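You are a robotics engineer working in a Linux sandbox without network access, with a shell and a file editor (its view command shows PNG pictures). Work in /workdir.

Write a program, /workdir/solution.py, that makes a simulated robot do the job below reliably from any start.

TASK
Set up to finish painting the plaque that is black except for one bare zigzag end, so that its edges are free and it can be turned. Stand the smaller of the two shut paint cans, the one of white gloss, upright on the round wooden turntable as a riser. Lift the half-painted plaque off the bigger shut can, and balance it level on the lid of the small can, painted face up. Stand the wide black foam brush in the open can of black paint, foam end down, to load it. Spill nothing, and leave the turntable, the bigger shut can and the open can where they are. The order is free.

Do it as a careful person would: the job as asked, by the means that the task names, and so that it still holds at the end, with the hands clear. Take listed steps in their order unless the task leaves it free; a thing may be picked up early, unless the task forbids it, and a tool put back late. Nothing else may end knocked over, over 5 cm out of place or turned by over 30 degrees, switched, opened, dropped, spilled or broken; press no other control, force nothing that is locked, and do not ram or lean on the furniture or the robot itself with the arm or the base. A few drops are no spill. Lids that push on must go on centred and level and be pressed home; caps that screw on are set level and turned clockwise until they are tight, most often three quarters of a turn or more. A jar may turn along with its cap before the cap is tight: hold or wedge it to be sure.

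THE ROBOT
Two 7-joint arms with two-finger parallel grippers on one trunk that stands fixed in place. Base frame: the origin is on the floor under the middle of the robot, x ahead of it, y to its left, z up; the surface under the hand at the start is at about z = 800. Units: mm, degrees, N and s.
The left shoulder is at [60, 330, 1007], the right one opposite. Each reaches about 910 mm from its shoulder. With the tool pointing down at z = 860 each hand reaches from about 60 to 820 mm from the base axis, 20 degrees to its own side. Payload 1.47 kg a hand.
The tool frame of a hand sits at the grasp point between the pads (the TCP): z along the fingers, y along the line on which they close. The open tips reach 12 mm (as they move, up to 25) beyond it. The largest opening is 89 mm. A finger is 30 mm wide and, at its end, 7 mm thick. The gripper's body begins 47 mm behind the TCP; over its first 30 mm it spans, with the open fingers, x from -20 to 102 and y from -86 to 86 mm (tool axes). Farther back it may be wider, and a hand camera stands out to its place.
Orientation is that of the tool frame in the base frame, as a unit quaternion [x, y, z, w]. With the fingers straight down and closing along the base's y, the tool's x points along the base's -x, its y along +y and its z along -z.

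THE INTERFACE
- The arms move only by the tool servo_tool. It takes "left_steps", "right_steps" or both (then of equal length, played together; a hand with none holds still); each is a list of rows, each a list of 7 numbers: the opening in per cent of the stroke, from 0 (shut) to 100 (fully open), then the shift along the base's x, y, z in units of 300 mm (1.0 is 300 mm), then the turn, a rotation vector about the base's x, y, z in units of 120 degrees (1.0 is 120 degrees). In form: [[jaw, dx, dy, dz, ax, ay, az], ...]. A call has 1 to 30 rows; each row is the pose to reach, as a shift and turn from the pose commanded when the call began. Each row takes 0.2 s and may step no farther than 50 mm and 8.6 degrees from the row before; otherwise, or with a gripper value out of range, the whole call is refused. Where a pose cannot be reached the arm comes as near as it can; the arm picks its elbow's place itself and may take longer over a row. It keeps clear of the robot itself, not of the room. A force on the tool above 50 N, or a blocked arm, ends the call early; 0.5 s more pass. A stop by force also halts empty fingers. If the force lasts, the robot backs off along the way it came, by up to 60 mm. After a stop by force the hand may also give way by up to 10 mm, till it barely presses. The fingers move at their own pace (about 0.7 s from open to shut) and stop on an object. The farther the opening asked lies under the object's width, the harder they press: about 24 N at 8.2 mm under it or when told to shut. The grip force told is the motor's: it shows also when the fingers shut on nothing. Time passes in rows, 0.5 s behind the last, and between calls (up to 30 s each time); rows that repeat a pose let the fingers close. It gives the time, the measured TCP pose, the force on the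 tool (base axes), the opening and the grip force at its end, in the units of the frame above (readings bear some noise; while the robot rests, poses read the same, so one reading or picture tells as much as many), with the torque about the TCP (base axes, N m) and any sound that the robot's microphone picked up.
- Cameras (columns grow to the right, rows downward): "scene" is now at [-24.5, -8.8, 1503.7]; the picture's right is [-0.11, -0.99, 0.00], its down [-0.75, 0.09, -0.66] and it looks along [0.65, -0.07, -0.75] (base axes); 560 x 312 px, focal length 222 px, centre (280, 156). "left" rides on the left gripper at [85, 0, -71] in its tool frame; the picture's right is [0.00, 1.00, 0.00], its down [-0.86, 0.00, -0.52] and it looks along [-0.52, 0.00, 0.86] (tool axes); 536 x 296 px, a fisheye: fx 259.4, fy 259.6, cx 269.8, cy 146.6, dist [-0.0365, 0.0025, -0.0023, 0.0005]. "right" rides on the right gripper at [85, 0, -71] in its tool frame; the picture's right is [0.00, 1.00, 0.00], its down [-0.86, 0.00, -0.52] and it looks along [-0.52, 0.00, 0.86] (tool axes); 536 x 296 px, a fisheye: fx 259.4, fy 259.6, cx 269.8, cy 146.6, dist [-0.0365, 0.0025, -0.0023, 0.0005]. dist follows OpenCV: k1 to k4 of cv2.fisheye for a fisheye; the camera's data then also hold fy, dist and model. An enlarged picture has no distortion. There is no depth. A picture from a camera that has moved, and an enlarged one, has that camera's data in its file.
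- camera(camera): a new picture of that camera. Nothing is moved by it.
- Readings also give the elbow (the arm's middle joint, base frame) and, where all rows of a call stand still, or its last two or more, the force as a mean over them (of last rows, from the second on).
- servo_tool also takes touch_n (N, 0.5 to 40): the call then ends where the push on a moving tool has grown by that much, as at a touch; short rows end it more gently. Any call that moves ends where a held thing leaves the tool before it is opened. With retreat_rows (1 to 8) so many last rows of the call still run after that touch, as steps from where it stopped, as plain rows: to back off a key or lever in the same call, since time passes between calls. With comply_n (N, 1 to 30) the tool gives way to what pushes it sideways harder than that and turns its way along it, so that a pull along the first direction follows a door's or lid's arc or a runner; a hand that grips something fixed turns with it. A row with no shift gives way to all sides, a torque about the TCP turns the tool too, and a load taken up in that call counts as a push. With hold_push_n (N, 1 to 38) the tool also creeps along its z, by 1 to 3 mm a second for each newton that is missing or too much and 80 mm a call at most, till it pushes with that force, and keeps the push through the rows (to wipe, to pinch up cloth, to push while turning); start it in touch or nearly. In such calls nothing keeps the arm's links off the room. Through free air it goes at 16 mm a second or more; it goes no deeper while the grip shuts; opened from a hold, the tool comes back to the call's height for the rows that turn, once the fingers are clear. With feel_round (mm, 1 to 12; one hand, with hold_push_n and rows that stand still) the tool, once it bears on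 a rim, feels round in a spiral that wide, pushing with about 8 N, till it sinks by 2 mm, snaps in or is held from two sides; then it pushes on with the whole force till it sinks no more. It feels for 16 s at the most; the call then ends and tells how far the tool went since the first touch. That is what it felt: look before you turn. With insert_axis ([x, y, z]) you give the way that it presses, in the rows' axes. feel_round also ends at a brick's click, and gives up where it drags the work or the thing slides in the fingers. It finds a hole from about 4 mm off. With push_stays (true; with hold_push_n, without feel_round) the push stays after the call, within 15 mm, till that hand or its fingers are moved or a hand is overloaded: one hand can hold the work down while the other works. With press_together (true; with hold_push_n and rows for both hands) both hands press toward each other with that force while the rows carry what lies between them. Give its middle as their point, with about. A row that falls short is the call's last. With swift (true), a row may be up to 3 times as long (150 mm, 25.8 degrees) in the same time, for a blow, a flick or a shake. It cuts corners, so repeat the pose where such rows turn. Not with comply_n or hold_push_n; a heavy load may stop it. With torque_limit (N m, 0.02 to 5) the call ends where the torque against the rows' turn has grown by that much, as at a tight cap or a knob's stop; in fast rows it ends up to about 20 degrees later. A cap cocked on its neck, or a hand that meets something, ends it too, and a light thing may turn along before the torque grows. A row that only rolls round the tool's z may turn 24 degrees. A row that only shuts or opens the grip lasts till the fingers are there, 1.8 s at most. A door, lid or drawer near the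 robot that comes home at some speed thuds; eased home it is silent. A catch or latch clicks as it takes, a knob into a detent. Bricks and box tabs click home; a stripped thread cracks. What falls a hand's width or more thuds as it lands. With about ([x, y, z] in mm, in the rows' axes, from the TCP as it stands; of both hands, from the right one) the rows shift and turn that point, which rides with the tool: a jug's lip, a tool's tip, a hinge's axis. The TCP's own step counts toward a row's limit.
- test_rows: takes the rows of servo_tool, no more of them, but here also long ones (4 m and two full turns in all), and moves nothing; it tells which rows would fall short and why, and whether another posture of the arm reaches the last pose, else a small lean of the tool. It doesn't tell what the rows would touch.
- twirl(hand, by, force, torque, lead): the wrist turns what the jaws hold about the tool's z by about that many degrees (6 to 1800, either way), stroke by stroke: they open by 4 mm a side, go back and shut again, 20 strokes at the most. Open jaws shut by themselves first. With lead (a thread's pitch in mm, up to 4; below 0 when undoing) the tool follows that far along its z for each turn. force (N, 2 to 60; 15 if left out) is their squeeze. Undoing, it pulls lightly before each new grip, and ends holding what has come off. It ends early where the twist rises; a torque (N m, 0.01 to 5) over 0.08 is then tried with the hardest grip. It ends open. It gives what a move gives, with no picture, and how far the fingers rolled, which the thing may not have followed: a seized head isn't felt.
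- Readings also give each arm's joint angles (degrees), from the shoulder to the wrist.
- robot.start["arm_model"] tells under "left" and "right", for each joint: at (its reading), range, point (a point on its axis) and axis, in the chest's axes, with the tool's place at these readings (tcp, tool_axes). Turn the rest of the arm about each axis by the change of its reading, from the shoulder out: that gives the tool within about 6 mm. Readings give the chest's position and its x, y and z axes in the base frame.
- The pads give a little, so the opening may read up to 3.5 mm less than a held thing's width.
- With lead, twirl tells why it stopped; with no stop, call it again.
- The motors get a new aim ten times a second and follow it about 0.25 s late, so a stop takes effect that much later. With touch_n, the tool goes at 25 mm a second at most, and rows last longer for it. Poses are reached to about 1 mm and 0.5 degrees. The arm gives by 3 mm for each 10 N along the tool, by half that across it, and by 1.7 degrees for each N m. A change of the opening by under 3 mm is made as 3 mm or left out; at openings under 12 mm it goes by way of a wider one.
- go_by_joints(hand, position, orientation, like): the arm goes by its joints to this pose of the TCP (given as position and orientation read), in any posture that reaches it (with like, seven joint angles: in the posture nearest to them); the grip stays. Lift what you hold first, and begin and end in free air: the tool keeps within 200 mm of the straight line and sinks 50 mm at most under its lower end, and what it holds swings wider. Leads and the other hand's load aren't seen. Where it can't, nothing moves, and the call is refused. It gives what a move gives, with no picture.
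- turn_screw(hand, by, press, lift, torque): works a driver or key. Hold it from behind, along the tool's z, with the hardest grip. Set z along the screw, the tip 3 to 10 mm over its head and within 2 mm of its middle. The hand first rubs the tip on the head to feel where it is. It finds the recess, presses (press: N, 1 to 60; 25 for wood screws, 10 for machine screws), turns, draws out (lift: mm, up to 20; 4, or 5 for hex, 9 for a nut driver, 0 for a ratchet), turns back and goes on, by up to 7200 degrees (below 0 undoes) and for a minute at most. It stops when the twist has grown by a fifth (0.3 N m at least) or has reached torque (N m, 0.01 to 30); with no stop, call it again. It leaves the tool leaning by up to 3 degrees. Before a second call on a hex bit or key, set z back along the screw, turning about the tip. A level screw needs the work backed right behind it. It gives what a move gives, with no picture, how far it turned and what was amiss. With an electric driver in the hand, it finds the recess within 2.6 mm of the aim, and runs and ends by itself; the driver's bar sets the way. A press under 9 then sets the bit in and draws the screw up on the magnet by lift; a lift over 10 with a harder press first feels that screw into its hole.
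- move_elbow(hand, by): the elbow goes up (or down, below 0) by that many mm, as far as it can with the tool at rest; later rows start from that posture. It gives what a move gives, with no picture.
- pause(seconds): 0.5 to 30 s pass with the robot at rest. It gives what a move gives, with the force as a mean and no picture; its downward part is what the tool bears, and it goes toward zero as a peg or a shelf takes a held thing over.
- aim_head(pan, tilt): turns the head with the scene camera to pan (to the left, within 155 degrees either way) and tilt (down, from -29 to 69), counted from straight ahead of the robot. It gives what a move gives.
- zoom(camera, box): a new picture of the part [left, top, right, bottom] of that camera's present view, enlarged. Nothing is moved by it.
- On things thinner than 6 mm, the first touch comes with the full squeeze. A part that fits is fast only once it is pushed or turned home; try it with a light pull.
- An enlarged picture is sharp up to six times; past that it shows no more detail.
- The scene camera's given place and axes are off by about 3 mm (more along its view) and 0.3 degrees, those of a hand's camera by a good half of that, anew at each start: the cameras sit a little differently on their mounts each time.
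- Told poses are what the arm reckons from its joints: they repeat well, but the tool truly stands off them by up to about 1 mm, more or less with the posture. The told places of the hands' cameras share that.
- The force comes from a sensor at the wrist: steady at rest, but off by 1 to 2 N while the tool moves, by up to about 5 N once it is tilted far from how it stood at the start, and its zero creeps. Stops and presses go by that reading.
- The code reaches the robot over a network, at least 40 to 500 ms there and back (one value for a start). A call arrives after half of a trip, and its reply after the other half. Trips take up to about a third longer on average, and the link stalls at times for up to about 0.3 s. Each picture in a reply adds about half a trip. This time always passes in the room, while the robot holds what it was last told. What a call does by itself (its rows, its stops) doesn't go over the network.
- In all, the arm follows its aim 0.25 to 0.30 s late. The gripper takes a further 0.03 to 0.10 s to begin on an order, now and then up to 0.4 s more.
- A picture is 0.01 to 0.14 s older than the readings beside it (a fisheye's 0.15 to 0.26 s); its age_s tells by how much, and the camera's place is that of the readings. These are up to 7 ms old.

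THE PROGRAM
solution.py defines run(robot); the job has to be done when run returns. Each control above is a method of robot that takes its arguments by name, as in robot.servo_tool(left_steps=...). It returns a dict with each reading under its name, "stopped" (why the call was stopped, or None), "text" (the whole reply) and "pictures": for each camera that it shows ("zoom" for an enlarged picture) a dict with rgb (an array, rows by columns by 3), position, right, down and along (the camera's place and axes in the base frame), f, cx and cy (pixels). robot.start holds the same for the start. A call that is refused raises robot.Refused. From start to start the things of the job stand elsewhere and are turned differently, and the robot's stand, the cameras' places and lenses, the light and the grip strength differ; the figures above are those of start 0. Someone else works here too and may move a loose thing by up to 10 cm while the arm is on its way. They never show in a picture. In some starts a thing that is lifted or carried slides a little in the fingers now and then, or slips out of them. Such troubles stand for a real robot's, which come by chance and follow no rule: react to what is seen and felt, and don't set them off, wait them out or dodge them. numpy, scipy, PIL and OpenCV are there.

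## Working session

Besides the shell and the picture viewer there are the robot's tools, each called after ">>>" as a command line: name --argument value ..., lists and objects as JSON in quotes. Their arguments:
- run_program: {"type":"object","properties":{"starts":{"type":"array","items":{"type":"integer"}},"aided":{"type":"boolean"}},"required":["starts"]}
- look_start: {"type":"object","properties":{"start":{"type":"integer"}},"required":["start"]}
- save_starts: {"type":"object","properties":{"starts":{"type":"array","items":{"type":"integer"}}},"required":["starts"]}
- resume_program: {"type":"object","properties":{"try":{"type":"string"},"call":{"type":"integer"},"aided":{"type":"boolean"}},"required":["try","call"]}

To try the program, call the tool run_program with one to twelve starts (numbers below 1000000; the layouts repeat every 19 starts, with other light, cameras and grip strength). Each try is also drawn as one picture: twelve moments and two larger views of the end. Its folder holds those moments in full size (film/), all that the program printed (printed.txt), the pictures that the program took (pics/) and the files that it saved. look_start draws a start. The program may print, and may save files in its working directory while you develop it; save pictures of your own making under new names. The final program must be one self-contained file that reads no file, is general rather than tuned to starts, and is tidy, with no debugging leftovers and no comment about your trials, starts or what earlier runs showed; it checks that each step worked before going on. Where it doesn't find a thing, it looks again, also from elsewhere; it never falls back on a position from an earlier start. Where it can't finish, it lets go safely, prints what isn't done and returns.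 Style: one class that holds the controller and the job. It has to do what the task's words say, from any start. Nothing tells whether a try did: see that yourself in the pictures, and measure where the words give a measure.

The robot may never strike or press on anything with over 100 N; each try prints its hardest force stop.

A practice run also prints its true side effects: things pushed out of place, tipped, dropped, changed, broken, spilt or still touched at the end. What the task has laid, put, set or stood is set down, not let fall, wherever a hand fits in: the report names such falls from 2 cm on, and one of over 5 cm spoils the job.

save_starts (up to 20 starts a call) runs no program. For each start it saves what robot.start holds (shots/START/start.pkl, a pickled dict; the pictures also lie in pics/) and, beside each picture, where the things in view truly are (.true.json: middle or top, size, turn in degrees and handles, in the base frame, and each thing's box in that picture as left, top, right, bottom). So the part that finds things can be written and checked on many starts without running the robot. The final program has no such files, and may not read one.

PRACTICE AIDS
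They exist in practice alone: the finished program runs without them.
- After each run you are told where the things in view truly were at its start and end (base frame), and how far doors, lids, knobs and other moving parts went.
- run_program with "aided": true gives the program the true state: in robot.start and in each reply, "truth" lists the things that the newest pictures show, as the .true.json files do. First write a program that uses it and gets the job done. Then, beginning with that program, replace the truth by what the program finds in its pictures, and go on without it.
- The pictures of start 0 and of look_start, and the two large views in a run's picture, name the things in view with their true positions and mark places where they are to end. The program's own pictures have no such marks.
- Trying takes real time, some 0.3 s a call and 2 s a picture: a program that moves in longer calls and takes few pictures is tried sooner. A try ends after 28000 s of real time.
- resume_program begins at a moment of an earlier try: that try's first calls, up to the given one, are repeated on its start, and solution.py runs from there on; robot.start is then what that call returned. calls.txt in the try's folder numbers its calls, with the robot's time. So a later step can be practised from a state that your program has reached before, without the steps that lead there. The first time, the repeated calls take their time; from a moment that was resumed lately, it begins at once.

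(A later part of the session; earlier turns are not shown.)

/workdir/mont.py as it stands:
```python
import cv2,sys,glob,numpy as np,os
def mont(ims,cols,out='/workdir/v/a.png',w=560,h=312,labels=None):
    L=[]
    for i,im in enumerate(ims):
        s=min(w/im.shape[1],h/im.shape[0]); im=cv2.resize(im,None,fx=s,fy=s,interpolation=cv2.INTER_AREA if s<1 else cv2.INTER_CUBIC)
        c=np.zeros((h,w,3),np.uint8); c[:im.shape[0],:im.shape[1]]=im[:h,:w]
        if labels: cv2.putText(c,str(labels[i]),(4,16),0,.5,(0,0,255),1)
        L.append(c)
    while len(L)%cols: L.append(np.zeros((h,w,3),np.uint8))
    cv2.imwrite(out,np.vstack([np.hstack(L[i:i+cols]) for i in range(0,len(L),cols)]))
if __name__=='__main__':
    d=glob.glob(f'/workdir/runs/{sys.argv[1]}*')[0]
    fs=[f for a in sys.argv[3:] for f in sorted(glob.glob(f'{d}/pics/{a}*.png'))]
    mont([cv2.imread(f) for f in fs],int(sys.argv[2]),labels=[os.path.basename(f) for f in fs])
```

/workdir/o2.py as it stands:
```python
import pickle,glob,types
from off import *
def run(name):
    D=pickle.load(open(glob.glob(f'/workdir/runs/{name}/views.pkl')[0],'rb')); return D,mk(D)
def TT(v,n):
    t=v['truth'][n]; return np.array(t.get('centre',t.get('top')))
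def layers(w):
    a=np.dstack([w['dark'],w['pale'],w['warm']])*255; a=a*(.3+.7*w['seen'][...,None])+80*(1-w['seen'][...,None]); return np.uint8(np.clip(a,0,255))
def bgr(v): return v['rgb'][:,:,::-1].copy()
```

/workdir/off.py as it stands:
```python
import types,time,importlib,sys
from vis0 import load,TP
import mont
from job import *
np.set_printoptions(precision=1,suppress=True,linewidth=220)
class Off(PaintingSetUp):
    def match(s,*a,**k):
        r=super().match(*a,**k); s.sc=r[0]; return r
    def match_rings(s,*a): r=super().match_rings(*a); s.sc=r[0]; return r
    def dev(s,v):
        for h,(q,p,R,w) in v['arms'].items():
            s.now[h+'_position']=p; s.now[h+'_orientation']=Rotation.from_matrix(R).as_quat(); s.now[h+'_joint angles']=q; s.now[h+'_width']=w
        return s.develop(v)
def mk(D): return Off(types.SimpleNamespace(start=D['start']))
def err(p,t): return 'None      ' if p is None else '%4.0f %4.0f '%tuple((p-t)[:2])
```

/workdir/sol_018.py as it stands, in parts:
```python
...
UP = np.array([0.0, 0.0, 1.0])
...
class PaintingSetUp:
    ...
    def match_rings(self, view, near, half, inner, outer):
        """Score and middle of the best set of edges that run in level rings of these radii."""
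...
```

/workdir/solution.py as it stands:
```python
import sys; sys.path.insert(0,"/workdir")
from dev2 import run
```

>>> run_program --starts '[2,4,10,13,16,15]' --aided true

```text
start 2: the program ran to its end; ended at 320 s after 199 calls; force stops 0; side effects: none; picture: runs/019_start2/film.png
truly, at the start (base frame, mm): white enamel can middle [375.0, -234.0, 836.0], turned -35.0 degrees; turntable top [584.0, -189.0, 857.0], turned -90.0 degrees; half-painted plaque middle [330.0, 70.0, 921.0], turned -90.0 degrees; white enamel can lid middle [375.0, -234.0, 872.0], turned -35.0 degrees; wide foam brush middle [536.0, 49.0, 808.0], turned -47.0 degrees; black enamel can middle [782.0, 161.0, 854.0], turned 116.0 degrees; varnish can middle [330.0, 70.0, 854.0], turned -90.0 degrees; turntable tray middle [584.0, -189.0, 851.0], turned to -0.0 degrees (shut 0.0, open 360.0)
truly, at the end (base frame, mm): white enamel can middle [585.0, -187.0, 893.0], turned -47.0 degrees; turntable top [584.0, -189.0, 857.0], turned -90.0 degrees; half-painted plaque middle [584.0, -180.0, 942.0], turned -90.0 degrees; white enamel can lid middle [585.0, -187.0, 929.0], turned -47.0 degrees; wide foam brush middle [816.0, 153.0, 902.0], turned 167.0 degrees; black enamel can middle [782.0, 161.0, 854.0], turned 116.0 degrees; lid middle [550.0, 780.0, 1035.0], turned -50.0 degrees; stir stick middle [260.0, 600.0, 802.0], turned -90.0 degrees; paint can key middle [350.0, 598.0, 803.0], turned -90.0 degrees; narrow foam brush middle [525.0, 579.0, 919.0], turned 90.0 degrees; sanding block middle [300.0, -850.0, 815.0], turned -90.0 degrees; spirits bottle middle [550.0, 780.0, 921.0], turned -50.0 degrees; brush pot middle [525.0, 615.0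, 852.0], turned -90.0 degrees; bare plaque middle [535.0, -670.0, 809.0], turned -88.0 degrees; rinsing tub middle [575.0, 495.0, 847.0], turned -90.0 degrees
truly, parts that move: turntable tray turns from 0 (shut) to 360 (open) degrees: -0 at the start, -0 to 0.2 on the way, 0.1 at the end; left table drawer slides from 0 (shut) to 320 (open) mm: 0 at the start, 0 to 0 on the way, 0 at the end; middle table drawer slides from 0 (shut) to 320 (open) mm: 0 at the start, 0 to 0 on the way, 0 at the end
[0] layout 2 {'can_shift': [45, 0], 'brush_shift': [0, 20]}
load_brush: the fingers met something beside the brush
stand_can: the fingers did not shut on it

start 4: the program ran to its end; ended at 288 s after 170 calls; force stops 0; side effects: none; picture: runs/019_start4/film.png
truly, at the start (base frame, mm): white enamel can middle [259.0, -469.0, 836.0], turned 118.0 degrees; turntable top [584.0, -189.0, 857.0], turned -90.0 degrees; half-painted plaque middle [330.0, 70.0, 921.0], turned -90.0 degrees; white enamel can lid middle [259.0, -469.0, 872.0], turned 118.0 degrees; wide foam brush middle [538.0, 336.0, 808.0], turned 10.0 degrees; black enamel can middle [726.0, 395.0, 854.0], turned 176.0 degrees; varnish can middle [330.0, 70.0, 854.0], turned -90.0 degrees; turntable tray middle [584.0, -189.0, 851.0], turned to -0.0 degrees (shut 0.0, open 360.0); painting turntable middle [584.0, -189.0, 819.0], turned -90.0 degrees
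truly, at the end (base frame, mm): white enamel can middle [586.0, -187.0, 893.0], turned 112.0 degrees; turntable top [584.0, -189.0, 857.0], turned -90.0 degrees; half-painted plaque middle [588.0, -189.0, 942.0], turned -90.0 degrees; wide foam brush middle [761.0, 400.0, 904.0], turned -173.0 degrees; black enamel can middle [726.0, 395.0, 854.0], turned 176.0 degrees; lid middle [550.0, 780.0, 1035.0], turned -50.0 degrees; stir stick middle [260.0, 600.0, 802.0], turned -90.0 degrees; paint can key middle [350.0, 598.0, 803.0], turned -90.0 degrees; narrow foam brush middle [525.0, 579.0, 919.0], turned 90.0 degrees; sanding block middle [300.0, -850.0, 815.0], turned -90.0 degrees; spirits bottle middle [550.0, 780.0, 921.0], turned -50.0 degrees; brush pot middle [525.0, 615.0, 852.0], turned -90.0 degrees; bare plaque middle [535.0, -670.0, 809.0], turned -88.0 degrees; rinsing tub middle [575.0, 495.0, 847.0], turned -90.0 degrees
truly, parts that move: turntable tray turns from 0 (shut) to 360 (open) degrees: -0 at the start, -0.6 to -0 on the way, -0.2 at the end; left table drawer slides from 0 (shut) to 320 (open) mm: 0 at the start, 0 to 0 on the way, 0 at the end; middle table drawer slides from 0 (shut) to 320 (open) mm: 0 at the start, 0 to 0 on the way, 0 at the end
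[0] layout 4 {'can_shift': [0, 28], 'brush_shift': [45, 0]}
[95] servo_tool moved can [259.0, -469.0, 836.0] [ 257. -494.  836.] 112.0 0
stand_can: the fingers did not shut on it

start 10: the program ran to its end; ended at 346 s after 203 calls; force stops 0; side effects: none; picture: runs/019_start10/film.png
truly, at the start (base frame, mm): white enamel can middle [243.0, -309.0, 836.0], turned 134.0 degrees; turntable top [584.0, -239.0, 857.0], turned -90.0 degrees; half-painted plaque middle [330.0, 20.0, 921.0], turned -90.0 degrees; white enamel can lid middle [243.0, -309.0, 872.0], turned 134.0 degrees; wide foam brush middle [559.0, 259.0, 808.0], turned 67.0 degrees; black enamel can middle [779.0, 111.0, 854.0], turned -117.0 degrees; turntable tray middle [584.0, -239.0, 851.0], turned to -0.0 degrees (shut 0.0, open 360.0); varnish can middle [330.0, 20.0, 854.0], turned -90.0 degrees
truly, at the end (base frame, mm): white enamel can middle [586.0, -240.0, 893.0], turned 133.0 degrees; turntable top [584.0, -239.0, 857.0], turned -89.0 degrees; half-painted plaque middle [586.0, -242.0, 942.0], turned -90.0 degrees; wide foam brush middle [814.0, 102.0, 904.0], turned 164.0 degrees; black enamel can middle [779.0, 111.0, 854.0], turned -117.0 degrees; lid middle [550.0, 730.0, 1035.0], turned -50.0 degrees; paint can key middle [350.0, 548.0, 803.0], turned -90.0 degrees; stir stick middle [260.0, 550.0, 802.0], turned -90.0 degrees; narrow foam brush middle [525.0, 529.0, 919.0], turned 90.0 degrees; spirits bottle middle [550.0, 730.0, 921.0], turned -50.0 degrees; brush pot middle [525.0, 565.0, 852.0], turned -90.0 degrees; sanding block middle [300.0, -900.0, 815.0], turned -90.0 degrees; bare plaque middle [535.0, -720.0, 809.0], turned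 -88.0 degrees
truly, parts that move: turntable tray turns from 0 (shut) to 360 (open) degrees: -0 at the start, -0 to 1.5 on the way, 1.5 at the end; left table drawer slides from 0 (shut) to 320 (open) mm: 0 at the start, 0 to 0 on the way, 0 at the end; middle table drawer slides from 0 (shut) to 320 (open) mm: 0 at the start, 0 to 0 on the way, 0 at the end; right table drawer slides from 0 (shut) to 320 (open) mm: 0 at the start, 0 to 0 on the way, 0 at the end
[0] layout 10 {'can_drop': 150, 'brush_drop': 1}
[54] servo_tool heard: thud
[54] servo_tool moved brush [684.0, 213.0, 1076.0] [685. 198. 809.] 98.0 3
[54] DROPPED at [ 681.  172. 1100.]
load_brush: it slipped out of the fingers
[99] servo_tool moved brush [796.0, 106.0, 919.0] [814. 102. 904.] 164.0 53
[129] DROPPED at [ 436. -269.  938.]
stand_can: it slipped out of the fingers

start 13: the program ran to its end; ended at 1537 s after 921 calls; force stops 0; side effects: foam brush was dropped, not set down; picture: runs/019_start13/film.png
truly, at the start (base frame, mm): white enamel can middle [453.0, -415.0, 836.0], turned -20.0 degrees; turntable top [634.0, -239.0, 857.0], turned -90.0 degrees; half-painted plaque middle [380.0, 20.0, 921.0], turned -90.0 degrees; white enamel can lid middle [453.0, -415.0, 872.0], turned -20.0 degrees; wide foam brush middle [562.0, 286.0, 808.0], turned 107.0 degrees; black enamel can middle [777.0, 38.0, 854.0], turned -14.0 degrees; varnish can middle [380.0, 20.0, 854.0], turned -90.0 degrees
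truly, at the end (base frame, mm): white enamel can middle [633.0, -234.0, 893.0], turned -22.0 degrees; turntable top [634.0, -239.0, 857.0], turned -90.0 degrees; half-painted plaque middle [633.0, -238.0, 942.0], turned -90.0 degrees; wide foam brush middle [919.0, 94.0, 808.0], turned 161.0 degrees; black enamel can middle [777.0, 38.0, 854.0], turned -14.0 degrees; stir stick middle [310.0, 550.0, 802.0], turned -90.0 degrees; paint can key middle [400.0, 548.0, 803.0], turned -90.0 degrees; narrow foam brush middle [575.0, 529.0, 919.0], turned 90.0 degrees; spirits bottle middle [600.0, 730.0, 921.0], turned -50.0 degrees; sanding block middle [350.0, -900.0, 815.0], turned -90.0 degrees; brush pot middle [575.0, 565.0, 852.0], turned -90.0 degrees; bare plaque middle [585.0, -720.0, 809.0], turned -88.0 degrees
truly, parts that move: left table drawer slides from 0 (shut) to 320 (open) mm: 0 at the start, 0 to 0 on the way, 0 at the end; turntable tray turns from 0 (shut) to 360 (open) degrees: -0 at the start, -0.2 to 0.1 on the way, -0.1 at the end; middle table drawer slides from 0 (shut) to 320 (open) mm: 0 at the start, 0 to 0 on the way, 0 at the end; narrow foam brush tip turns from 0 (shut) to 40 (open) degrees: 0 at the start, 0 to 0 on the way, 0 at the end; right table drawer slides from 0 (shut) to 320 (open) mm: 0 at the start, 0 to 0 on the way, 0 at the end
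[0] layout 13 {'can_drop': 125, 'brush_drop': 2}
[55] servo_tool heard: thud
[55] servo_tool moved brush [782.0, 115.0, 1057.0] [919.  94. 808.] 161.0 2
[55] DROPPED at [ 785.   97. 1100.]
load_brush: it slipped out of the fingers
load_brush: the wide brush is not to be seen
load_brush: the wide brush is not to be seen
load_brush: the wide brush is not to be seen
load_brush: the wide brush is not to be seen
load_brush: the wide brush is not to be seen
load_brush: the wide brush is not to be seen
load_brush: the wide brush is not to be seen
[439] DROPPED at [ 545. -325.  938.]
stand_can: it slipped out of the fingers
load_brush: the wide brush is not to be seen
load_brush: the wide brush is not to be seen
load_brush: the wide brush is not to be seen
load_brush: the wide brush is not to be seen
load_brush: the wide brush is not to be seen
load_brush: the wide brush is not to be seen
load_brush: the wide brush is not to be seen
load_brush: the wide brush is not to be seen
not done: the wide brush does not stand in the black paint

start 16: the program ran to its end; ended at 914 s after 635 calls; force stops 0; side effects: plaque was dragged, not carried; picture: runs/019_start16/film.png
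truly, at the start (base frame, mm): white enamel can middle [359.0, -493.0, 836.0], turned 108.0 degrees; turntable top [584.0, -239.0, 857.0], turned -90.0 degrees; half-painted plaque middle [330.0, 20.0, 921.0], turned -90.0 degrees; white enamel can lid middle [359.0, -493.0, 872.0], turned 108.0 degrees; wide foam brush middle [634.0, 138.0, 808.0], turned 25.0 degrees; black enamel can middle [866.0, 185.0, 854.0], turned -152.0 degrees; varnish can middle [330.0, 20.0, 854.0], turned -90.0 degrees; turntable tray middle [584.0, -239.0, 851.0], turned to -0.0 degrees (shut 0.0, open 360.0); middle table drawer middle [411.0, -100.0, 701.0], slid to 0.0 (shut 0.0, open 320.0); wide foam brush head middle [710.0, 173.0, 811.0]
truly, at the end (base frame, mm): white enamel can middle [494.0, -266.0, 905.0], turned 78.0 degrees; turntable top [584.0, -239.0, 857.0], turned -119.0 degrees; half-painted plaque middle [331.0, 19.0, 921.0], turned -90.0 degrees; white enamel can lid middle [508.0, -261.0, 937.0], turned 78.0 degrees; wide foam brush middle [900.0, 182.0, 902.0], turned 174.0 degrees; black enamel can middle [866.0, 185.0, 854.0], turned -152.0 degrees; lid middle [550.0, 730.0, 1035.0], turned -50.0 degrees; paint can key middle [350.0, 548.0, 803.0], turned -90.0 degrees; stir stick middle [260.0, 550.0, 802.0], turned -90.0 degrees; narrow foam brush middle [525.0, 529.0, 919.0], turned 90.0 degrees; spirits bottle middle [550.0, 730.0, 921.0], turned -50.0 degrees; brush pot middle [525.0, 565.0, 852.0], turned -90.0 degrees; sanding block middle [300.0, -900.0, 815.0], turned -90.0 degrees; bare plaque middle [535.0, -720.0, 809.0], turned -88.0 degrees
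truly, parts that move: turntable tray turns from 0 (shut) to 360 (open) degrees: -0 at the start, -29.5 to -0 on the way, -29.5 at the end; middle table drawer slides from 0 (shut) to 320 (open) mm: 0 at the start, 0 to 0 on the way, 0 at the end; left table drawer slides from 0 (shut) to 320 (open) mm: 0 at the start, 0 to 0 on the way, 0 at the end; desk fan vanes turns from 0 (shut) to 180 (open) degrees: 0 at the start, 0 to 0 on the way, 0 at the end; desk fan speed dial turns from 0 (shut) to 120 (open) degrees: 0 at the start, 0 to 0 on the way, 0 at the end; right table drawer slides from 0 (shut) to 320 (open) mm: 0 at the start, 0 to 0 on the way, 0 at the end
[0] layout 16 {'can_drop': 105, 'brush_drop': 3}
[55] servo_tool moved brush [899.0, 178.0, 1067.0] [899. 182. 901.] 174.0 55
[55] DROPPED at [ 889.  180. 1112.]
load_brush: it slipped out of the fingers
[79] servo_tool moved can [514.0, -318.0, 928.0] [ 494. -266.  905.] 78.0 25
[79] DROPPED at [ 514. -315.  938.]
stand_can: it slipped out of the fingers
stand_can: the small can is not to be seen
stand_can: the small can is not to be seen
stand_can: the small can is not to be seen
stand_can: the small can is not to be seen
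stand_can: the small can is not to be seen
stand_can: the small can is not to be seen
stand_can: the small can is not to be seen
not done: the small can does not stand on the turntable
not done: the plaque is not balanced on the small can

start 15: the program ran to its end; ended at 1944 s after 1028 calls; force stops 0; side effects: foam brush was dropped, not set down; picture: runs/019_start15/film.png
truly, at the start (base frame, mm): white enamel can middle [304.0, -180.0, 836.0], turned 40.0 degrees; turntable top [584.0, -289.0, 857.0], turned -90.0 degrees; half-painted plaque middle [330.0, -30.0, 921.0], turned -90.0 degrees; white enamel can lid middle [304.0, -180.0, 872.0], turned 40.0 degrees; wide foam brush middle [541.0, -32.0, 808.0], turned -118.0 degrees; black enamel can middle [845.0, 97.0, 854.0], turned -152.0 degrees; varnish can middle [330.0, -30.0, 854.0], turned -90.0 degrees; turntable tray middle [584.0, -289.0, 851.0], turned to -0.0 degrees (shut 0.0, open 360.0); wide foam brush head middle [502.0, -106.0, 811.0]; painting turntable middle [584.0, -289.0, 819.0], turned -90.0 degrees
truly, at the end (base frame, mm): white enamel can middle [585.0, -291.0, 893.0], turned 40.0 degrees; turntable top [584.0, -289.0, 857.0], turned -91.0 degrees; half-painted plaque middle [585.0, -294.0, 942.0], turned -90.0 degrees; wide foam brush middle [930.0, -65.0, 808.0], turned 156.0 degrees; black enamel can middle [845.0, 97.0, 854.0], turned -152.0 degrees; brush pot middle [525.0, 515.0, 852.0], turned -90.0 degrees; bare plaque middle [535.0, -770.0, 809.0], turned -88.0 degrees; sanding block middle [300.0, -950.0, 815.0], turned -90.0 degrees
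truly, parts that move: turntable tray turns from 0 (shut) to 360 (open) degrees: -0 at the start, -1.1 to 0.1 on the way, -1.1 at the end; left table drawer slides from 0 (shut) to 320 (open) mm: 0 at the start, 0 to 0 on the way, 0 at the end; middle table drawer slides from 0 (shut) to 320 (open) mm: 0 at the start, 0 to 0 on the way, 0 at the end; right table drawer slides from 0 (shut) to 320 (open) mm: 0 at the start, 0 to 0 on the way, 0 at the end; narrow foam brush tip turns from 0 (shut) to 40 (open) degrees: 0 at the start, 0 to 0 on the way, 0 at the end
[0] layout 15 {'can_drop': 200, 'brush_drop': 2}
[56] servo_tool heard: thud
[56] servo_tool moved brush [802.0, 9.0, 1061.0] [930. -65. 808.] 156.0 2
[56] DROPPED at [ 817.   27. 1100.]
load_brush: it slipped out of the fingers
load_brush: the wide brush is not to be seen
load_brush: the wide brush is not to be seen
load_brush: the wide brush is not to be seen
load_brush: the wide brush is not to be seen
load_brush: the wide brush is not to be seen
load_brush: the wide brush is not to be seen
load_brush: the wide brush is not to be seen
[475] servo_tool moved can [397.0, -216.0, 928.0] [ 439. -203.  836.] 40.0 0
[475] DROPPED at [ 399. -220.  938.]
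stand_can: it slipped out of the fingers
load_brush: the wide brush is not to be seen
load_brush: the wide brush is not to be seen
load_brush: the wide brush is not to be seen
load_brush: the wide brush is not to be seen
load_brush: the wide brush is not to be seen
load_brush: the wide brush is not to be seen
load_brush: the wide brush is not to be seen
load_brush: the wide brush is not to be seen
not done: the wide brush does not stand in the black paint
```

```bash
cd /workdir && cp sol_018.py solution.py && sed -n '/DROPPED/,$p' runs/019_start13/log.txt | head -24 | cut -c1-90; cat > t8.py <<'E'
from o2 import *
import mont,sys
D,b=run('019_start16'); ims=[]
for v in [v for v in D['V'] if v['n']>80][:5]:
    w=b.dev(v); t=TT(v,'turntable')+74*UP; sc,c=b.match_rings(w,t,150,24,38.5); print(v['n'],v['by'][-2:],round(sc,2),c); ims.append(bgr(v))
D,b=run('019_start13')
ims+=[bgr(v) for v in D['V'] if v['n']>56][3:6]
mont.mont(ims,4,w=480,h=265)
E
python t8.py
```

```text
[55 t=74.3] DROPPED at [ 785.   97. 1100.]
[61 t=82.5] paint [ 5. -4.] 0.69
[61 t=82.5] stands False
[63 t=83.7] paint [ 5. -4.] 0.68
[67 t=88.2] rings black enamel can [-2.  0.] 0.71
[71 t=93.0] brush None 0.24
[71 t=93.0] measured None
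[75 t=99.9] brush None 0.12
[75 t=99.9] measured None
[79 t=107.2] brush None 0.23
[79 t=107.2] measured None
[83 t=114.1] brush None 0.21
[83 t=114.1] measured None
[87 t=121.6] brush None 0.09
[87 t=121.6] measured None
[91 t=129.1] brush None 0.09
[91 t=129.1] measured None
[95 t=137.5] brush None 0.22
[95 t=137.5] measured None
[99 t=145.3] brush along -2 across 1 z -0 yaw 1.0 slope 0.0 0.29
[99 t=145.3] measured None
[103 t=152.6] brush None 0.13
[103 t=152.6] measured None
[107 t=160.9] brush None 0.13
89 ['can_stands', 'look_head'] 0.44 [ 763.3 -147.5  931. ]
93 ['look_down', 'look_hand'] 0.57 [ 507. -259.  931.]
97 ['looks', 'look_head'] 0.26 [ 533.4 -215.1  931. ]
100 ['look_down', 'look_hand'] 0.25 [ 553.6 -229.3  931. ]
103 ['looks', 'look_head'] 0.06 [ 437.3 -400.7  931. ]
```

View /workdir/v/a.png

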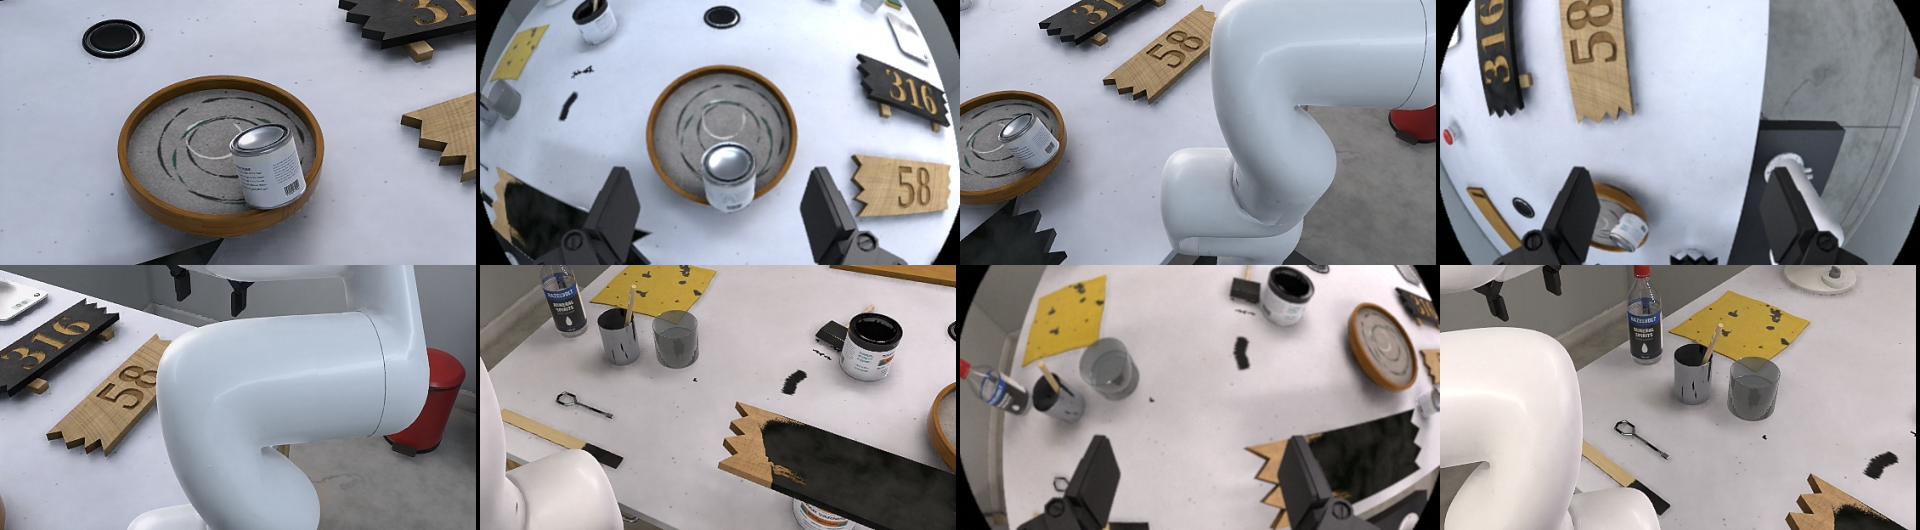

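```bash
cd /workdir && cmp solution.py job.py && cmp solution.py sol_018.py && wc -l solution.py && ls
```

```text
1012 solution.py
__pycache__
core0.py
data
dev.py
dev2.py
ed.py
job.py
job_015.py
kin.py
lib0.py
mont.py
o2.py
off.py
pics
plan0.py
runs
scen.json
shots
sol_017.py
sol_018.py
solution.py
start0
stub.py
t1.py
t10.py
t11.py
t12.py
t13.py
t2.py
t3.py
t4.py
t5.py
t6.py
t7.py
t8.py
t9.py
tab.py
v
vis0.py
```

```bash
cd /workdir && sed -n 1,520p solution.py
```

```text
"""Set up for painting: small can on the turntable, plaque on that can, brush in the paint.

Lengths are in mm and angles in degrees, in the robot's base frame. A pose is a
position and a rotation matrix. Things are found by laying a picture flat on a plane
at their known height and matching their shape and colours there.
"""

from itertools import product

import cv2
import numpy as np
from scipy.spatial import cKDTree
from scipy.spatial.transform import Rotation

UP = np.array([0.0, 0.0, 1.0])
HANDS = ("left", "right")
SIDE = {"left": 1, "right": -1}
PARK = np.array([-55.0, -15, 0, 105, 0, 90, 35])  # joints: arm high, out of the head's view
WIDE = 88.0  # full opening of the jaws
TRANSIT = 1080.0  # height at which a hand passes over everything on the table
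GOES = 8  # at one step of the job
LOOKS = 4  # at one thing, until it is seen to keep still
ROUND_ABOUT = (330, 450)  # how far along x and y one view is searched

TABLE = 800.0
TRAY_RADIUS, TRAY_DEPTH, TRAY_MAT, TRAY_RIM = 133.0, 32.0, TABLE + 57, TABLE + 71
SMALL_RADIUS, SMALL_HEIGHT = 37.5, 74.0
CAN_GRIP = 28.0  # how far under its lid the small can is held
BIG_RADIUS, BIG_HEIGHT = 55.5, 110.0
PAINT_RIM, PAINT_BAND, PAINT_FLOOR = TABLE + 109, 19.5, TABLE + 3
PLAQUE_HALF = (200.0, 65.0, 9.5)
PLAQUE_FROM = TABLE + BIG_HEIGHT + 11  # height of the plaque's middle on the big can
PLAQUE_TO = TRAY_MAT + SMALL_HEIGHT + 10.5  # and on the small one
PLAQUE_GRIP, PLAQUE_CLEAR = 162.0, 245.0  # of a hand from the plaque's middle
PLAQUE_DRAW = 120.0  # how far one hand draws it aside to uncover the small can
HANDLE_HALF, BRUSH_TIP = 74.0, 138.0  # from the middle of the brush's handle
PINCH = np.array([0.0, 0.0, 20.0])  # where the handle lies between the pads, in tool axes

FAULTS = {"can": "the small can does not stand on the turntable",
          "plaque": "the plaque is not balanced on the small can",
          "brush": "the wide brush does not stand in the black paint"}


def unit(vector):
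    return np.asarray(vector, float) / np.linalg.norm(vector)


def heading(angle):
    return np.array([np.cos(np.radians(angle)), np.sin(np.radians(angle)), 0.0])


def bearing(vector):
    return float(np.degrees(np.arctan2(vector[1], vector[0])))


def at_height(point, z):
    return np.array([point[0], point[1], z], float)


def apart(a, b):
    """Distance between two points as seen from above."""
    return float(np.hypot(a[0] - b[0], a[1] - b[1]))


def frame(z, x):
    """The rotation with this z axis and an x axis as near to x as can be."""
    z = unit(z)
    x = unit(x - z * np.dot(x, z))
    return np.column_stack([x, np.cross(z, x), z])


def turn(vector):
    return Rotation.from_rotvec(vector, degrees=True).as_matrix()


def turn_between(first, second):
    return Rotation.from_matrix(second @ first.T).as_rotvec(degrees=True)


class PaintingSetUp:
    """The controller and the job. A step that goes wrong raises RuntimeError."""

    def __init__(self, robot):
        self.robot = robot
        self.now = dict(robot.start)
        self.jaw = dict.fromkeys(HANDS, WIDE)
        self.taken = {}  # for each hand that holds something, the pose in which it took it
        self.arm, self.mount = {}, {}
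        chest = np.array(robot.start["chest position"])
        for hand in HANDS:
            arm = {key: np.array(value) for key, value in robot.start["arm_model"][hand].items()}
            arm["point"], arm["tcp"] = arm["point"] + chest, arm["tcp"] + chest
            arm["axis"] = np.array([unit(axis) for axis in arm["axis"]])
            arm["tool_axes"] = frame(arm["tool_axes"][2], arm["tool_axes"][0])
            self.arm[hand] = arm
            position, axes = self.pose(hand)
            camera = robot.start["pictures"][hand]
            self.mount[hand] = (axes.T @ (camera["position"] - position),
                                axes.T @ frame(camera["along"], camera["right"]))
        self.turntable = self.big_can = self.paint = self.plaque = self.small_can = None
        self.brush = self.clutter = None

    # ---------------------------------------------------------------- kinematics

    def pose(self, hand):
        return (np.array(self.now[f"{hand}_position"]),
                Rotation.from_quat(self.now[f"{hand}_orientation"]).as_matrix())

    def joints(self, hand):
        return np.array(self.now[f"{hand}_joint angles"])

    def homeward(self, hand, point):
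        """The level direction from a point to the hand's shoulder."""
        return heading(bearing(self.arm[hand]["point"][0] - point))

    def forward(self, hand, joints):
        """The tool's position and axes, and each joint's point and axis."""
        arm = self.arm[hand]
        axes, shift, points, spindles = np.eye(3), np.zeros(3), [], []
        turns = turn(arm["axis"] * (joints - arm["at"])[:, None])
        for point, axis, rotation in zip(arm["point"], arm["axis"], turns):
            points.append(axes @ point + shift)
            spindles.append(axes @ axis)
            shift, axes = shift + axes @ (point - rotation @ point), axes @ rotation
        return (axes @ arm["tcp"] + shift, axes @ arm["tool_axes"],
                np.array(points), np.array(spindles))

    def inverse(self, hand, position, axes, seed):
        """Joint angles near the seed that reach a pose, or None."""
        joints = np.array(seed, float)
        low, high = self.arm[hand]["range"].T
        for step in range(50):
            tip, tool, points, spindles = self.forward(hand, joints)
            error = np.r_[(position - tip) / 300, np.radians(turn_between(tool, axes))]
            if step >= 20 and np.linalg.norm(error) < 2e-3:
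                return joints
            jacobian = np.vstack([np.cross(spindles, tip - points).T / 300, spindles.T])
            solver = jacobian.T @ np.linalg.inv(jacobian @ jacobian.T + 5e-4 * np.eye(6))
            change = np.degrees(solver @ error)
            if step < 20:
                pull = (seed - joints) * [0.15, 0.15, 0.5, 0.15, 0.15, 0.15, 0]
                change += (np.eye(7) - solver @ jacobian) @ pull
            change *= 20 / max(20, abs(change).max())
            joints = np.clip(joints + change, low + 3, high - 3)
        return None

    def posture(self, hand, position, axes):
        """The plainest elbow-up posture that reaches a pose, or None."""
        outward = -self.homeward(hand, position - 247 * axes[:, 2])
        swing = -SIDE[hand] * bearing(outward)
        pitch = np.degrees(np.arcsin(np.clip(axes[:, 2] @ outward, -1, 1)))
        for elbow in (0, 25, -25):
            seeds = [np.array([swing, 15, elbow, 100, twist, 65 - pitch, roll])
                     for twist, roll in product((0, 70), (-120, 0, 120))]
            found = [self.inverse(hand, position, axes, seed) for seed in seeds]
            found = [joints for joints in found if joints is not None and abs(joints[2]) < 95]
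            if found:
                return min(found, key=lambda joints: abs(joints) @ [0, 0, 1, 0, 0.5, 0, 0.3])
        return None

    # ---------------------------------------------------------------- motion

    def call(self, control, **arguments):
        reply = getattr(self.robot, control)(**arguments)
        self.now.update(reply)
        if self.taken and "left the tool" in (reply.get("stopped") or ""):
            raise RuntimeError("it slipped out of the fingers")
        return reply

    def servo(self, goals, step=35.0, **guard):
        """Move hands in straight lines to their poses. Tells whether they were stopped."""
        ways = {}
        for hand, (position, axes) in goals.items():
            here, tool = self.pose(hand)
            ways[hand] = np.r_[position - here, turn_between(tool, axes)]
        rows = max(max(np.linalg.norm(way[:3]) / step, np.linalg.norm(way[3:]) / 6, 1)
                   for way in ways.values())
        calls = int(np.ceil(rows / 30))
        shares = np.linspace(0, 1 / calls, int(np.ceil(rows / calls)) + 1)[1:]
        scale = np.repeat([300.0, 120.0], 3)
        steps = {f"{hand}_steps": [[self.jaw[hand] / 0.89, *(share * way / scale).tolist()]
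                                   for share in shares] for hand, way in ways.items()}
        return any(self.call("servo_tool", **steps, **guard)["stopped"] for _ in range(calls))

    def move(self, goals, step=35.0, **guard):
        """A move that has to arrive."""
        if self.servo(goals, step, **guard):
            raise RuntimeError("a hand met something on its way")
        if any(np.linalg.norm(self.pose(hand)[0] - goal[0]) > 8 for hand, goal in goals.items()):
            raise RuntimeError("a hand fell short of its aim")

    def shifted(self, hands, shift):
        return {hand: (self.pose(hand)[0] + shift, self.pose(hand)[1]) for hand in hands}

    def grip(self, hands, opening):
        self.jaw.update(dict.fromkeys(hands, opening))
        rows = [[opening / 0.89, 0, 0, 0, 0, 0, 0]] * 3
        self.call("servo_tool", **{f"{hand}_steps": rows for hand in hands})

    def take(self, hands, width):
        """Shut the hands on a thing of this width."""
        self.grip(hands, 0.0)
        if any(abs(self.now[f"{hand}_width"] - width) > 4.5 for hand in hands):
            raise RuntimeError("the fingers did not shut on it")
        self.taken.update({hand: self.pose(hand) for hand in hands})

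    def release(self, hands):
        """Open first just off the thing, so that it is left at rest, then wide of it."""
        width = max(self.now[f"{hand}_width"] for hand in hands)
        for hand in hands:
            self.taken.pop(hand, None)
        for gap in (6, 30):
            self.grip(hands, min(WIDE, width + gap))

    def travel(self, hand, goal):
        """Go to a posture in short hops by the joints, high above the table."""
        start = self.joints(hand)
        hops = int(np.ceil((abs(goal - start) * [1, 1, 1, 1, 1, 1, 0.4]).max() / 45 - 0.02))
        for hop in range(1, hops + 1):
            joints = start + (goal - start) * hop / hops
            position, axes = self.forward(hand, joints)[:2]
            if hop < hops:
                position[2] = max(position[2], TRANSIT + 20)
            try:
                stopped = self.call("go_by_joints", hand=hand, position=position.tolist(),
                                    orientation=Rotation.from_matrix(axes).as_quat().tolist(),
                                    like=joints.tolist())["stopped"]
            except self.robot.Refused:
                stopped = self.servo({hand: (position, axes)})
            if stopped:
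                raise RuntimeError("an arm met something on its way")

    def rise(self, hand):
        position, axes = self.pose(hand)
        if position[2] < TRANSIT - 10:
            inward = self.homeward(hand, position)
            reach = apart(position, self.arm[hand]["point"][0])
            for z, pull in ((max(position[2], TRANSIT - 100), 0), (TRANSIT, max(0, reach - 620))):
                self.servo({hand: (at_height(position + pull * inward, z), axes)})

    def approach(self, hand, position, axes):
        """Come to a pose from above, or straight if the hand is nearly there."""
        here, tool = self.pose(hand)
        if (min(here[2], position[2]) > TRANSIT - 20 and apart(here, position) < 60
                and np.linalg.norm(turn_between(tool, axes)) < 15):
            return self.move({hand: (position, axes)})
        self.rise(hand)
        for pull in (0, 40, 80, 120):
            above = at_height(position + pull * self.homeward(hand, position),
                              max(position[2], TRANSIT))
            joints = self.posture(hand, above, axes)
            if joints is not None:
                self.travel(hand, joints)
                return self.move({hand: (position, axes)})
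        raise RuntimeError("it is out of reach")

    def withdraw(self, hands):
        """Draw open hands back from what they held and up."""
        goals = {}
        for hand in hands:
            position, axes = self.pose(hand)
            goals[hand] = (position - 85 * axes[:, 2], axes)
        self.servo(goals, step=20)
        for hand in hands:
            self.rise(hand)

    def let_go(self, hands):
        """Set what the hands still hold back where they took it, and get them clear."""
        for hand in hands:
            if self.now[f"{hand}_width"] < 5:
                self.taken.pop(hand, None)
        holding = {hand: self.taken[hand] for hand in hands if hand in self.taken}
        for hand, (position, axes) in holding.items():
            if np.linalg.norm(turn_between(self.pose(hand)[1], axes)) > 20:
                self.approach(hand, position + 60 * UP, axes)
        if any(apart(self.pose(hand)[0], pose[0]) > 10 for hand, pose in holding.items()):
            self.servo(self.shifted(holding, (25 if len(holding) > 1 else 120) * UP))
            self.servo({hand: (at_height(position, self.pose(hand)[0][2]), axes)
                        for hand, (position, axes) in holding.items()})
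        if holding:
            self.servo(holding, step=8, touch_n=5)
        low = [hand for hand in hands if hand in holding or self.pose(hand)[0][2] < TRANSIT - 60]
        if low:
            self.release(low)
            self.withdraw(low)

    def park(self, hands=HANDS):
        for hand in hands:
            self.rise(hand)
            self.travel(hand, PARK)

    # ---------------------------------------------------------------- room to move

    @staticmethod
    def hand_spheres(position, axes, opening):
        """The gripper, its camera and the wrist as rows of x, y, z and radius."""
        spheres = [(0, 0, -65, 26), (0, 0, -105, 45), (0, 0, -145, 46), (0, 0, -190, 50),
                   (0, 0, -235, 50), (0, 0, -270, 50), (90, 0, -81, 27), (55, 0, -95, 22),
                   (-47, 0, -100, 24)]
        finger = [(x, opening / 2 + 4, z, 8) for x in (-8, 8) for z in (0, 18 - opening / 8)]
        finger += [(0, opening / 2 + 9, -10, 16), (0, opening / 2 + 14, -28, 17),
                   (0, 36 + 0.35 * opening, -47, 21), (0, 28, -65, 26)]
        spheres = np.vstack([spheres, finger, np.multiply(finger, [1, -1, 1, 1])])
        return np.column_stack([position + spheres[:, :3] @ axes.T, spheres[:, 3]])

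    def arm_spheres(self, hand, joints):
        points, spindles = self.forward(hand, joints)[2:]
        forearm = points[4] + np.outer(np.arange(50, 301, 50), SIDE[hand] * spindles[4])
        wrist = points[5] + np.outer((-20, 20), spindles[5])
        upper = np.linspace(points[0], points[3], 6)
        return np.vstack([np.c_[forearm, np.full(6, 48)], np.c_[wrist, np.full(2, 50)],
                          np.c_[upper, np.full(6, 70)]])

    @staticmethod
    def cylinder(centre, radius, top):
        rings = [(r, top) for r in np.arange(radius, 0, -8)]
        rings += [(radius, z) for z in np.arange(top - 8, TABLE, -8)]
        return np.array([at_height(centre + r * heading(angle), z) for r, z in rings
                         for angle in np.arange(0, 360, 400 / r)])

    @staticmethod
    def slab(centre, yaw):
        ticks = [np.linspace(-half, half, int(half / 4) + 1) for half in PLAQUE_HALF]
        return centre + np.array(list(product(*ticks))) @ turn(yaw * UP).T

    def obstacles(self, plaque, with_small_can=False):
        """Points on all that stands on the table, with the plaque at the given place."""
        clouds = [self.slab(*plaque), self.clutter,
                  self.cylinder(self.paint, BIG_RADIUS, PAINT_RIM),
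                  self.cylinder(self.turntable, TRAY_RADIUS, TRAY_RIM),
                  self.cylinder(self.big_can, BIG_RADIUS, TABLE + BIG_HEIGHT)]
        if with_small_can and self.small_can is not None:
            clouds.append(self.cylinder(self.small_can, SMALL_RADIUS, self.small_can[2]))
        return cKDTree(np.vstack(clouds))

    @staticmethod
    def clearance(obstacles, spheres, shift=0 * UP):
        """The least gap to the obstacles while the spheres go along a shift."""
        path = np.linspace(0 * UP, shift, int(np.linalg.norm(shift) / 12) + 1)
        return float((obstacles.query(spheres[:, :3] + path[:, None])[0] - spheres[:, 3]).min())

    # ---------------------------------------------------------------- seeing

    @staticmethod
    def project(view, points):
        local = (points - view["position"]) @ np.column_stack(
            [view["right"], view["down"], view["along"]])
        x, y, z = np.moveaxis(local, -1, 0)
        if "dist" in view:
            radius = np.hypot(x, y) + 1e-9
            angle = np.minimum(np.arctan2(radius, z), 1.6)
            scale = angle * np.polyval([*view["dist"][::-1], 1], angle ** 2) / radius
        else:
            scale = 1 / np.maximum(z, 1.0)
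        return np.stack([view["cx"] - 0.5 + view["f"] * scale * x,
                         view["cy"] - 0.5 + view.get("fy", view["f"]) * scale * y], -1)

    def sample(self, view, points, image):
        pixels = np.float32(np.clip(self.project(view, points), -9, 9999))
        return cv2.remap(image, pixels, None, cv2.INTER_LINEAR)

    def blank_out(self, view, points):
        """Mark as unseen what lies behind a convex body."""
        depth = (points - view["position"]) @ view["along"]
        if depth.min() > 10:
            outline = cv2.convexHull(np.int32(self.project(view, points).round()))
            cv2.fillConvexPoly(view["seen"], outline, 0)

    def develop(self, picture):
        """Sort a picture's colours against the white table, and blank out the robot itself."""
        view = dict(picture)
        rgb = np.float32(picture["rgb"])
        grey = rgb.mean(2)
        low, high = np.percentile(grey, [70, 92])
        rgb /= np.median(rgb[(grey >= low) & (grey <= high)], axis=0)
        warmth = (rgb[..., 0] - rgb[..., 2]) / (rgb[..., 0] + rgb[..., 2] + 0.3)
        view["grey"] = rgb.mean(2)
        view["warm"] = (np.clip((warmth - 0.04) / 0.07, 0, 1)
                        * np.clip((view["grey"] + warmth - 0.44) / 0.1, 0, 1))
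        view["pale"] = view["warm"] * np.clip((0.3 - warmth) / 0.07, 0, 1)
        view["dark"] = np.clip((0.55 - view["grey"]) / 0.2, 0, 1) * (1 - view["warm"])
        view["plain"] = 1 - view["warm"] - view["dark"]
        view["seen"] = np.ones_like(grey)
        if "dist" in view:
            rows, columns = np.indices(grey.shape)
            view["seen"][np.hypot(columns - view["cx"], rows - view["cy"]) > 0.98 * view["f"]] = 0
        ball = np.array([unit(way) for way in product((-1, 0, 1), repeat=3) if any(way)])
        for hand in HANDS:
            for *centre, radius in np.vstack([
                    self.hand_spheres(*self.pose(hand), self.now[f"{hand}_width"]),
                    self.arm_spheres(hand, self.joints(hand))]):
                self.blank_out(view, centre + 1.1 * radius * ball)
        return view

    def look_head(self, target, half=None):
        """A view from the head, enlarged to this many mm either side of the target if given."""
        camera = self.robot.start["pictures"]["scene"]
        way = target - camera["position"]
        tilt = float(np.degrees(np.arcsin(-unit(way)[2])))
        self.call("aim_head", pan=bearing(way), tilt=min(68.0, tilt))
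        if half is None:
            return self.develop(self.call("camera", camera="scene")["pictures"]["scene"])
        middle = np.array([camera["cx"], camera["cy"]])
        size = middle * min(1, camera["f"] * half / np.linalg.norm(way) / camera["cx"])
        box = np.r_[middle - size, middle + size].round().astype(int).tolist()
        return self.develop(self.call("zoom", camera="scene", box=box)["pictures"]["zoom"])

    def look_hand(self, hand):
        return self.develop(self.call("camera", camera=hand)["pictures"][hand])

    def viewpoint(self, hand, target, offset):
        """A pose in which the hand's camera looks at a target from this offset."""
        place, mount = self.mount[hand]
        for roll in (0, 180, 90, 270):
            axes = frame(-offset, np.cross(UP, offset)) @ turn(roll * UP) @ mount.T
            position = target + offset - axes @ place
            joints = self.posture(hand, position, axes)
            if joints is not None and joints[3] < 160 and abs(joints[4]) < 60:
                return position, axes
        return None

    def look_down(self, hand, target, height):
        """A view of a target from the hand, from the first side that suits the arm, or None."""
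        home = self.homeward(hand, target)
        sides = [away * home for away in (150, 40, 260)]
        if apart(target, self.arm[hand]["point"][0]) < 450:
            sides = [np.array([0, SIDE[hand] * away, 0.0]) for away in (240, 100)]
        for side in sides:
            pose = self.viewpoint(hand, target, side + height * UP)
            if pose is not None:
                self.jaw[hand] = WIDE
                self.approach(hand, *pose)
                return self.look_hand(hand)
        return None

    def looks(self, hand, near, spots=5):
        """Views from the head and from a hand: of one place first, then round about it."""
        for x, y in ((0, 0), (0, 1), (0, -1), (1, 0), (-1, 0))[:spots]:
            spot = np.array([np.clip(near[0] + 250 * x, 280, 900),
                             near[1] + 250 * y * SIDE[hand], TABLE])
            self.park([hand])
            yield self.look_head(spot, 520), spot
            view = self.look_down(hand, spot, 450)
            if view is not None:
                yield view, spot

    @staticmethod
    def plane(centre, half, step, axes=np.eye(3)):
        """A grid of points round a centre, spanned by the first two axes."""
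        along, across = (np.arange(-(h // step), h // step + 1) * step
                         for h in np.broadcast_to(half, 2))
        return centre + along[None, :, None] * axes[:, 0] + across[:, None, None] * axes[:, 1]

    @staticmethod
    def peak(grid, score):
        """The middle of the highest peak of a score over a grid."""
        labels = cv2.connectedComponents(np.uint8(score >= score.max() * 0.96))[1]
        weight = (labels == labels.flat[score.argmax()]) * (score - score.max() * 0.96 + 1e-9)
        return np.tensordot(weight, grid, 2) / weight.sum()

    def match(self, view, centre, half, step, shape, size, yaws=(0.0,), axes=np.eye(3)):
        """Score, place and yaw of the best match of a shape within half of a centre.

        shape(u, v) lists the parts of the thing, within size of its middle, each as
        a colour, whether that colour belongs there, and a mask.
        """
        grid = self.plane(centre, np.add(half, size), step, axes)
        x, y = np.moveaxis(self.plane(0 * UP, size, step), -1, 0)[:2]
        inner = (slice(len(x) // 2, -(len(x) // 2)),) * 2
        seen = self.sample(view, grid, view["seen"])
        layers = {colour: 0.5 + seen * (self.sample(view, grid, view[colour]) - 0.5)
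                  for colour, _, _ in shape(x, y)}
        best = None
        for yaw in yaws:
            cos, sin = heading(yaw)[:2]
            score = 1.0
            for colour, wanted, mask in shape(cos * x + sin * y, cos * y - sin * x):
                share = cv2.filter2D(layers[colour], -1, np.float32(mask / mask.sum()))[inner]
                score = score * np.clip(share if wanted else 1 - share, 0, 1)
            if best is None or score.max() > best[0].max():
                best = score, float(yaw)
        return float(best[0].max()), self.peak(grid[inner], best[0]), best[1]

    # ---------------------------------------------------------------- finding things

    @staticmethod
    def from_axis(view, top, depth, u, v):
        """How far points of a plane seem to be from an upright axis reaching down from top."""
        eye = view["position"] - top
        foot = eye[:2] * depth / (eye[2] + depth)
        share = np.clip((u * foot[0] + v * foot[1]) / (foot @ foot + 1e-6), 0, 1)
        return np.hypot(u - share * foot[0], v - share * foot[1])

    def find_turntable(self, view, near, half=ROUND_ABOUT):
        """The middle of the turntable's mat: a wooden ring that is grey inside."""
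        centre = at_height(near, TRAY_RIM)

        def shape(u, v):
            r = np.hypot(u, v) - TRAY_RADIUS
            outside = self.from_axis(view, centre, TRAY_DEPTH, u, v) - TRAY_RADIUS
            return [("warm", True, abs(r + 6) < 6), ("warm", False, abs(outside - 5) < 5),
                    ("plain", True, abs(r + 40) < 15)]

        for within, step in ((half, 4), (20, 1.5)):
            score, centre, _ = self.match(view, centre, within, step, shape, 190)
        return at_height(centre, TRAY_MAT) if score > 0.3 else None

    def find_paint(self, view, near, half=ROUND_ABOUT):
        """The middle of the open can's mouth: a black disc with a black band under it."""
        centre = at_height(near, PAINT_RIM)

        def shape(u, v):
            r = self.from_axis(view, centre, PAINT_BAND, u, v) - BIG_RADIUS
            return [("dark", True, r < -10), ("dark", True, abs(r + 5) <= 5),
                    ("dark", False, abs(r - 5) <= 5)]

        for within, step in ((half, 3), (20, 1)):
            score, centre, _ = self.match(view, centre, within, step, shape, 110)
        return centre if score > 0.5 else None
```

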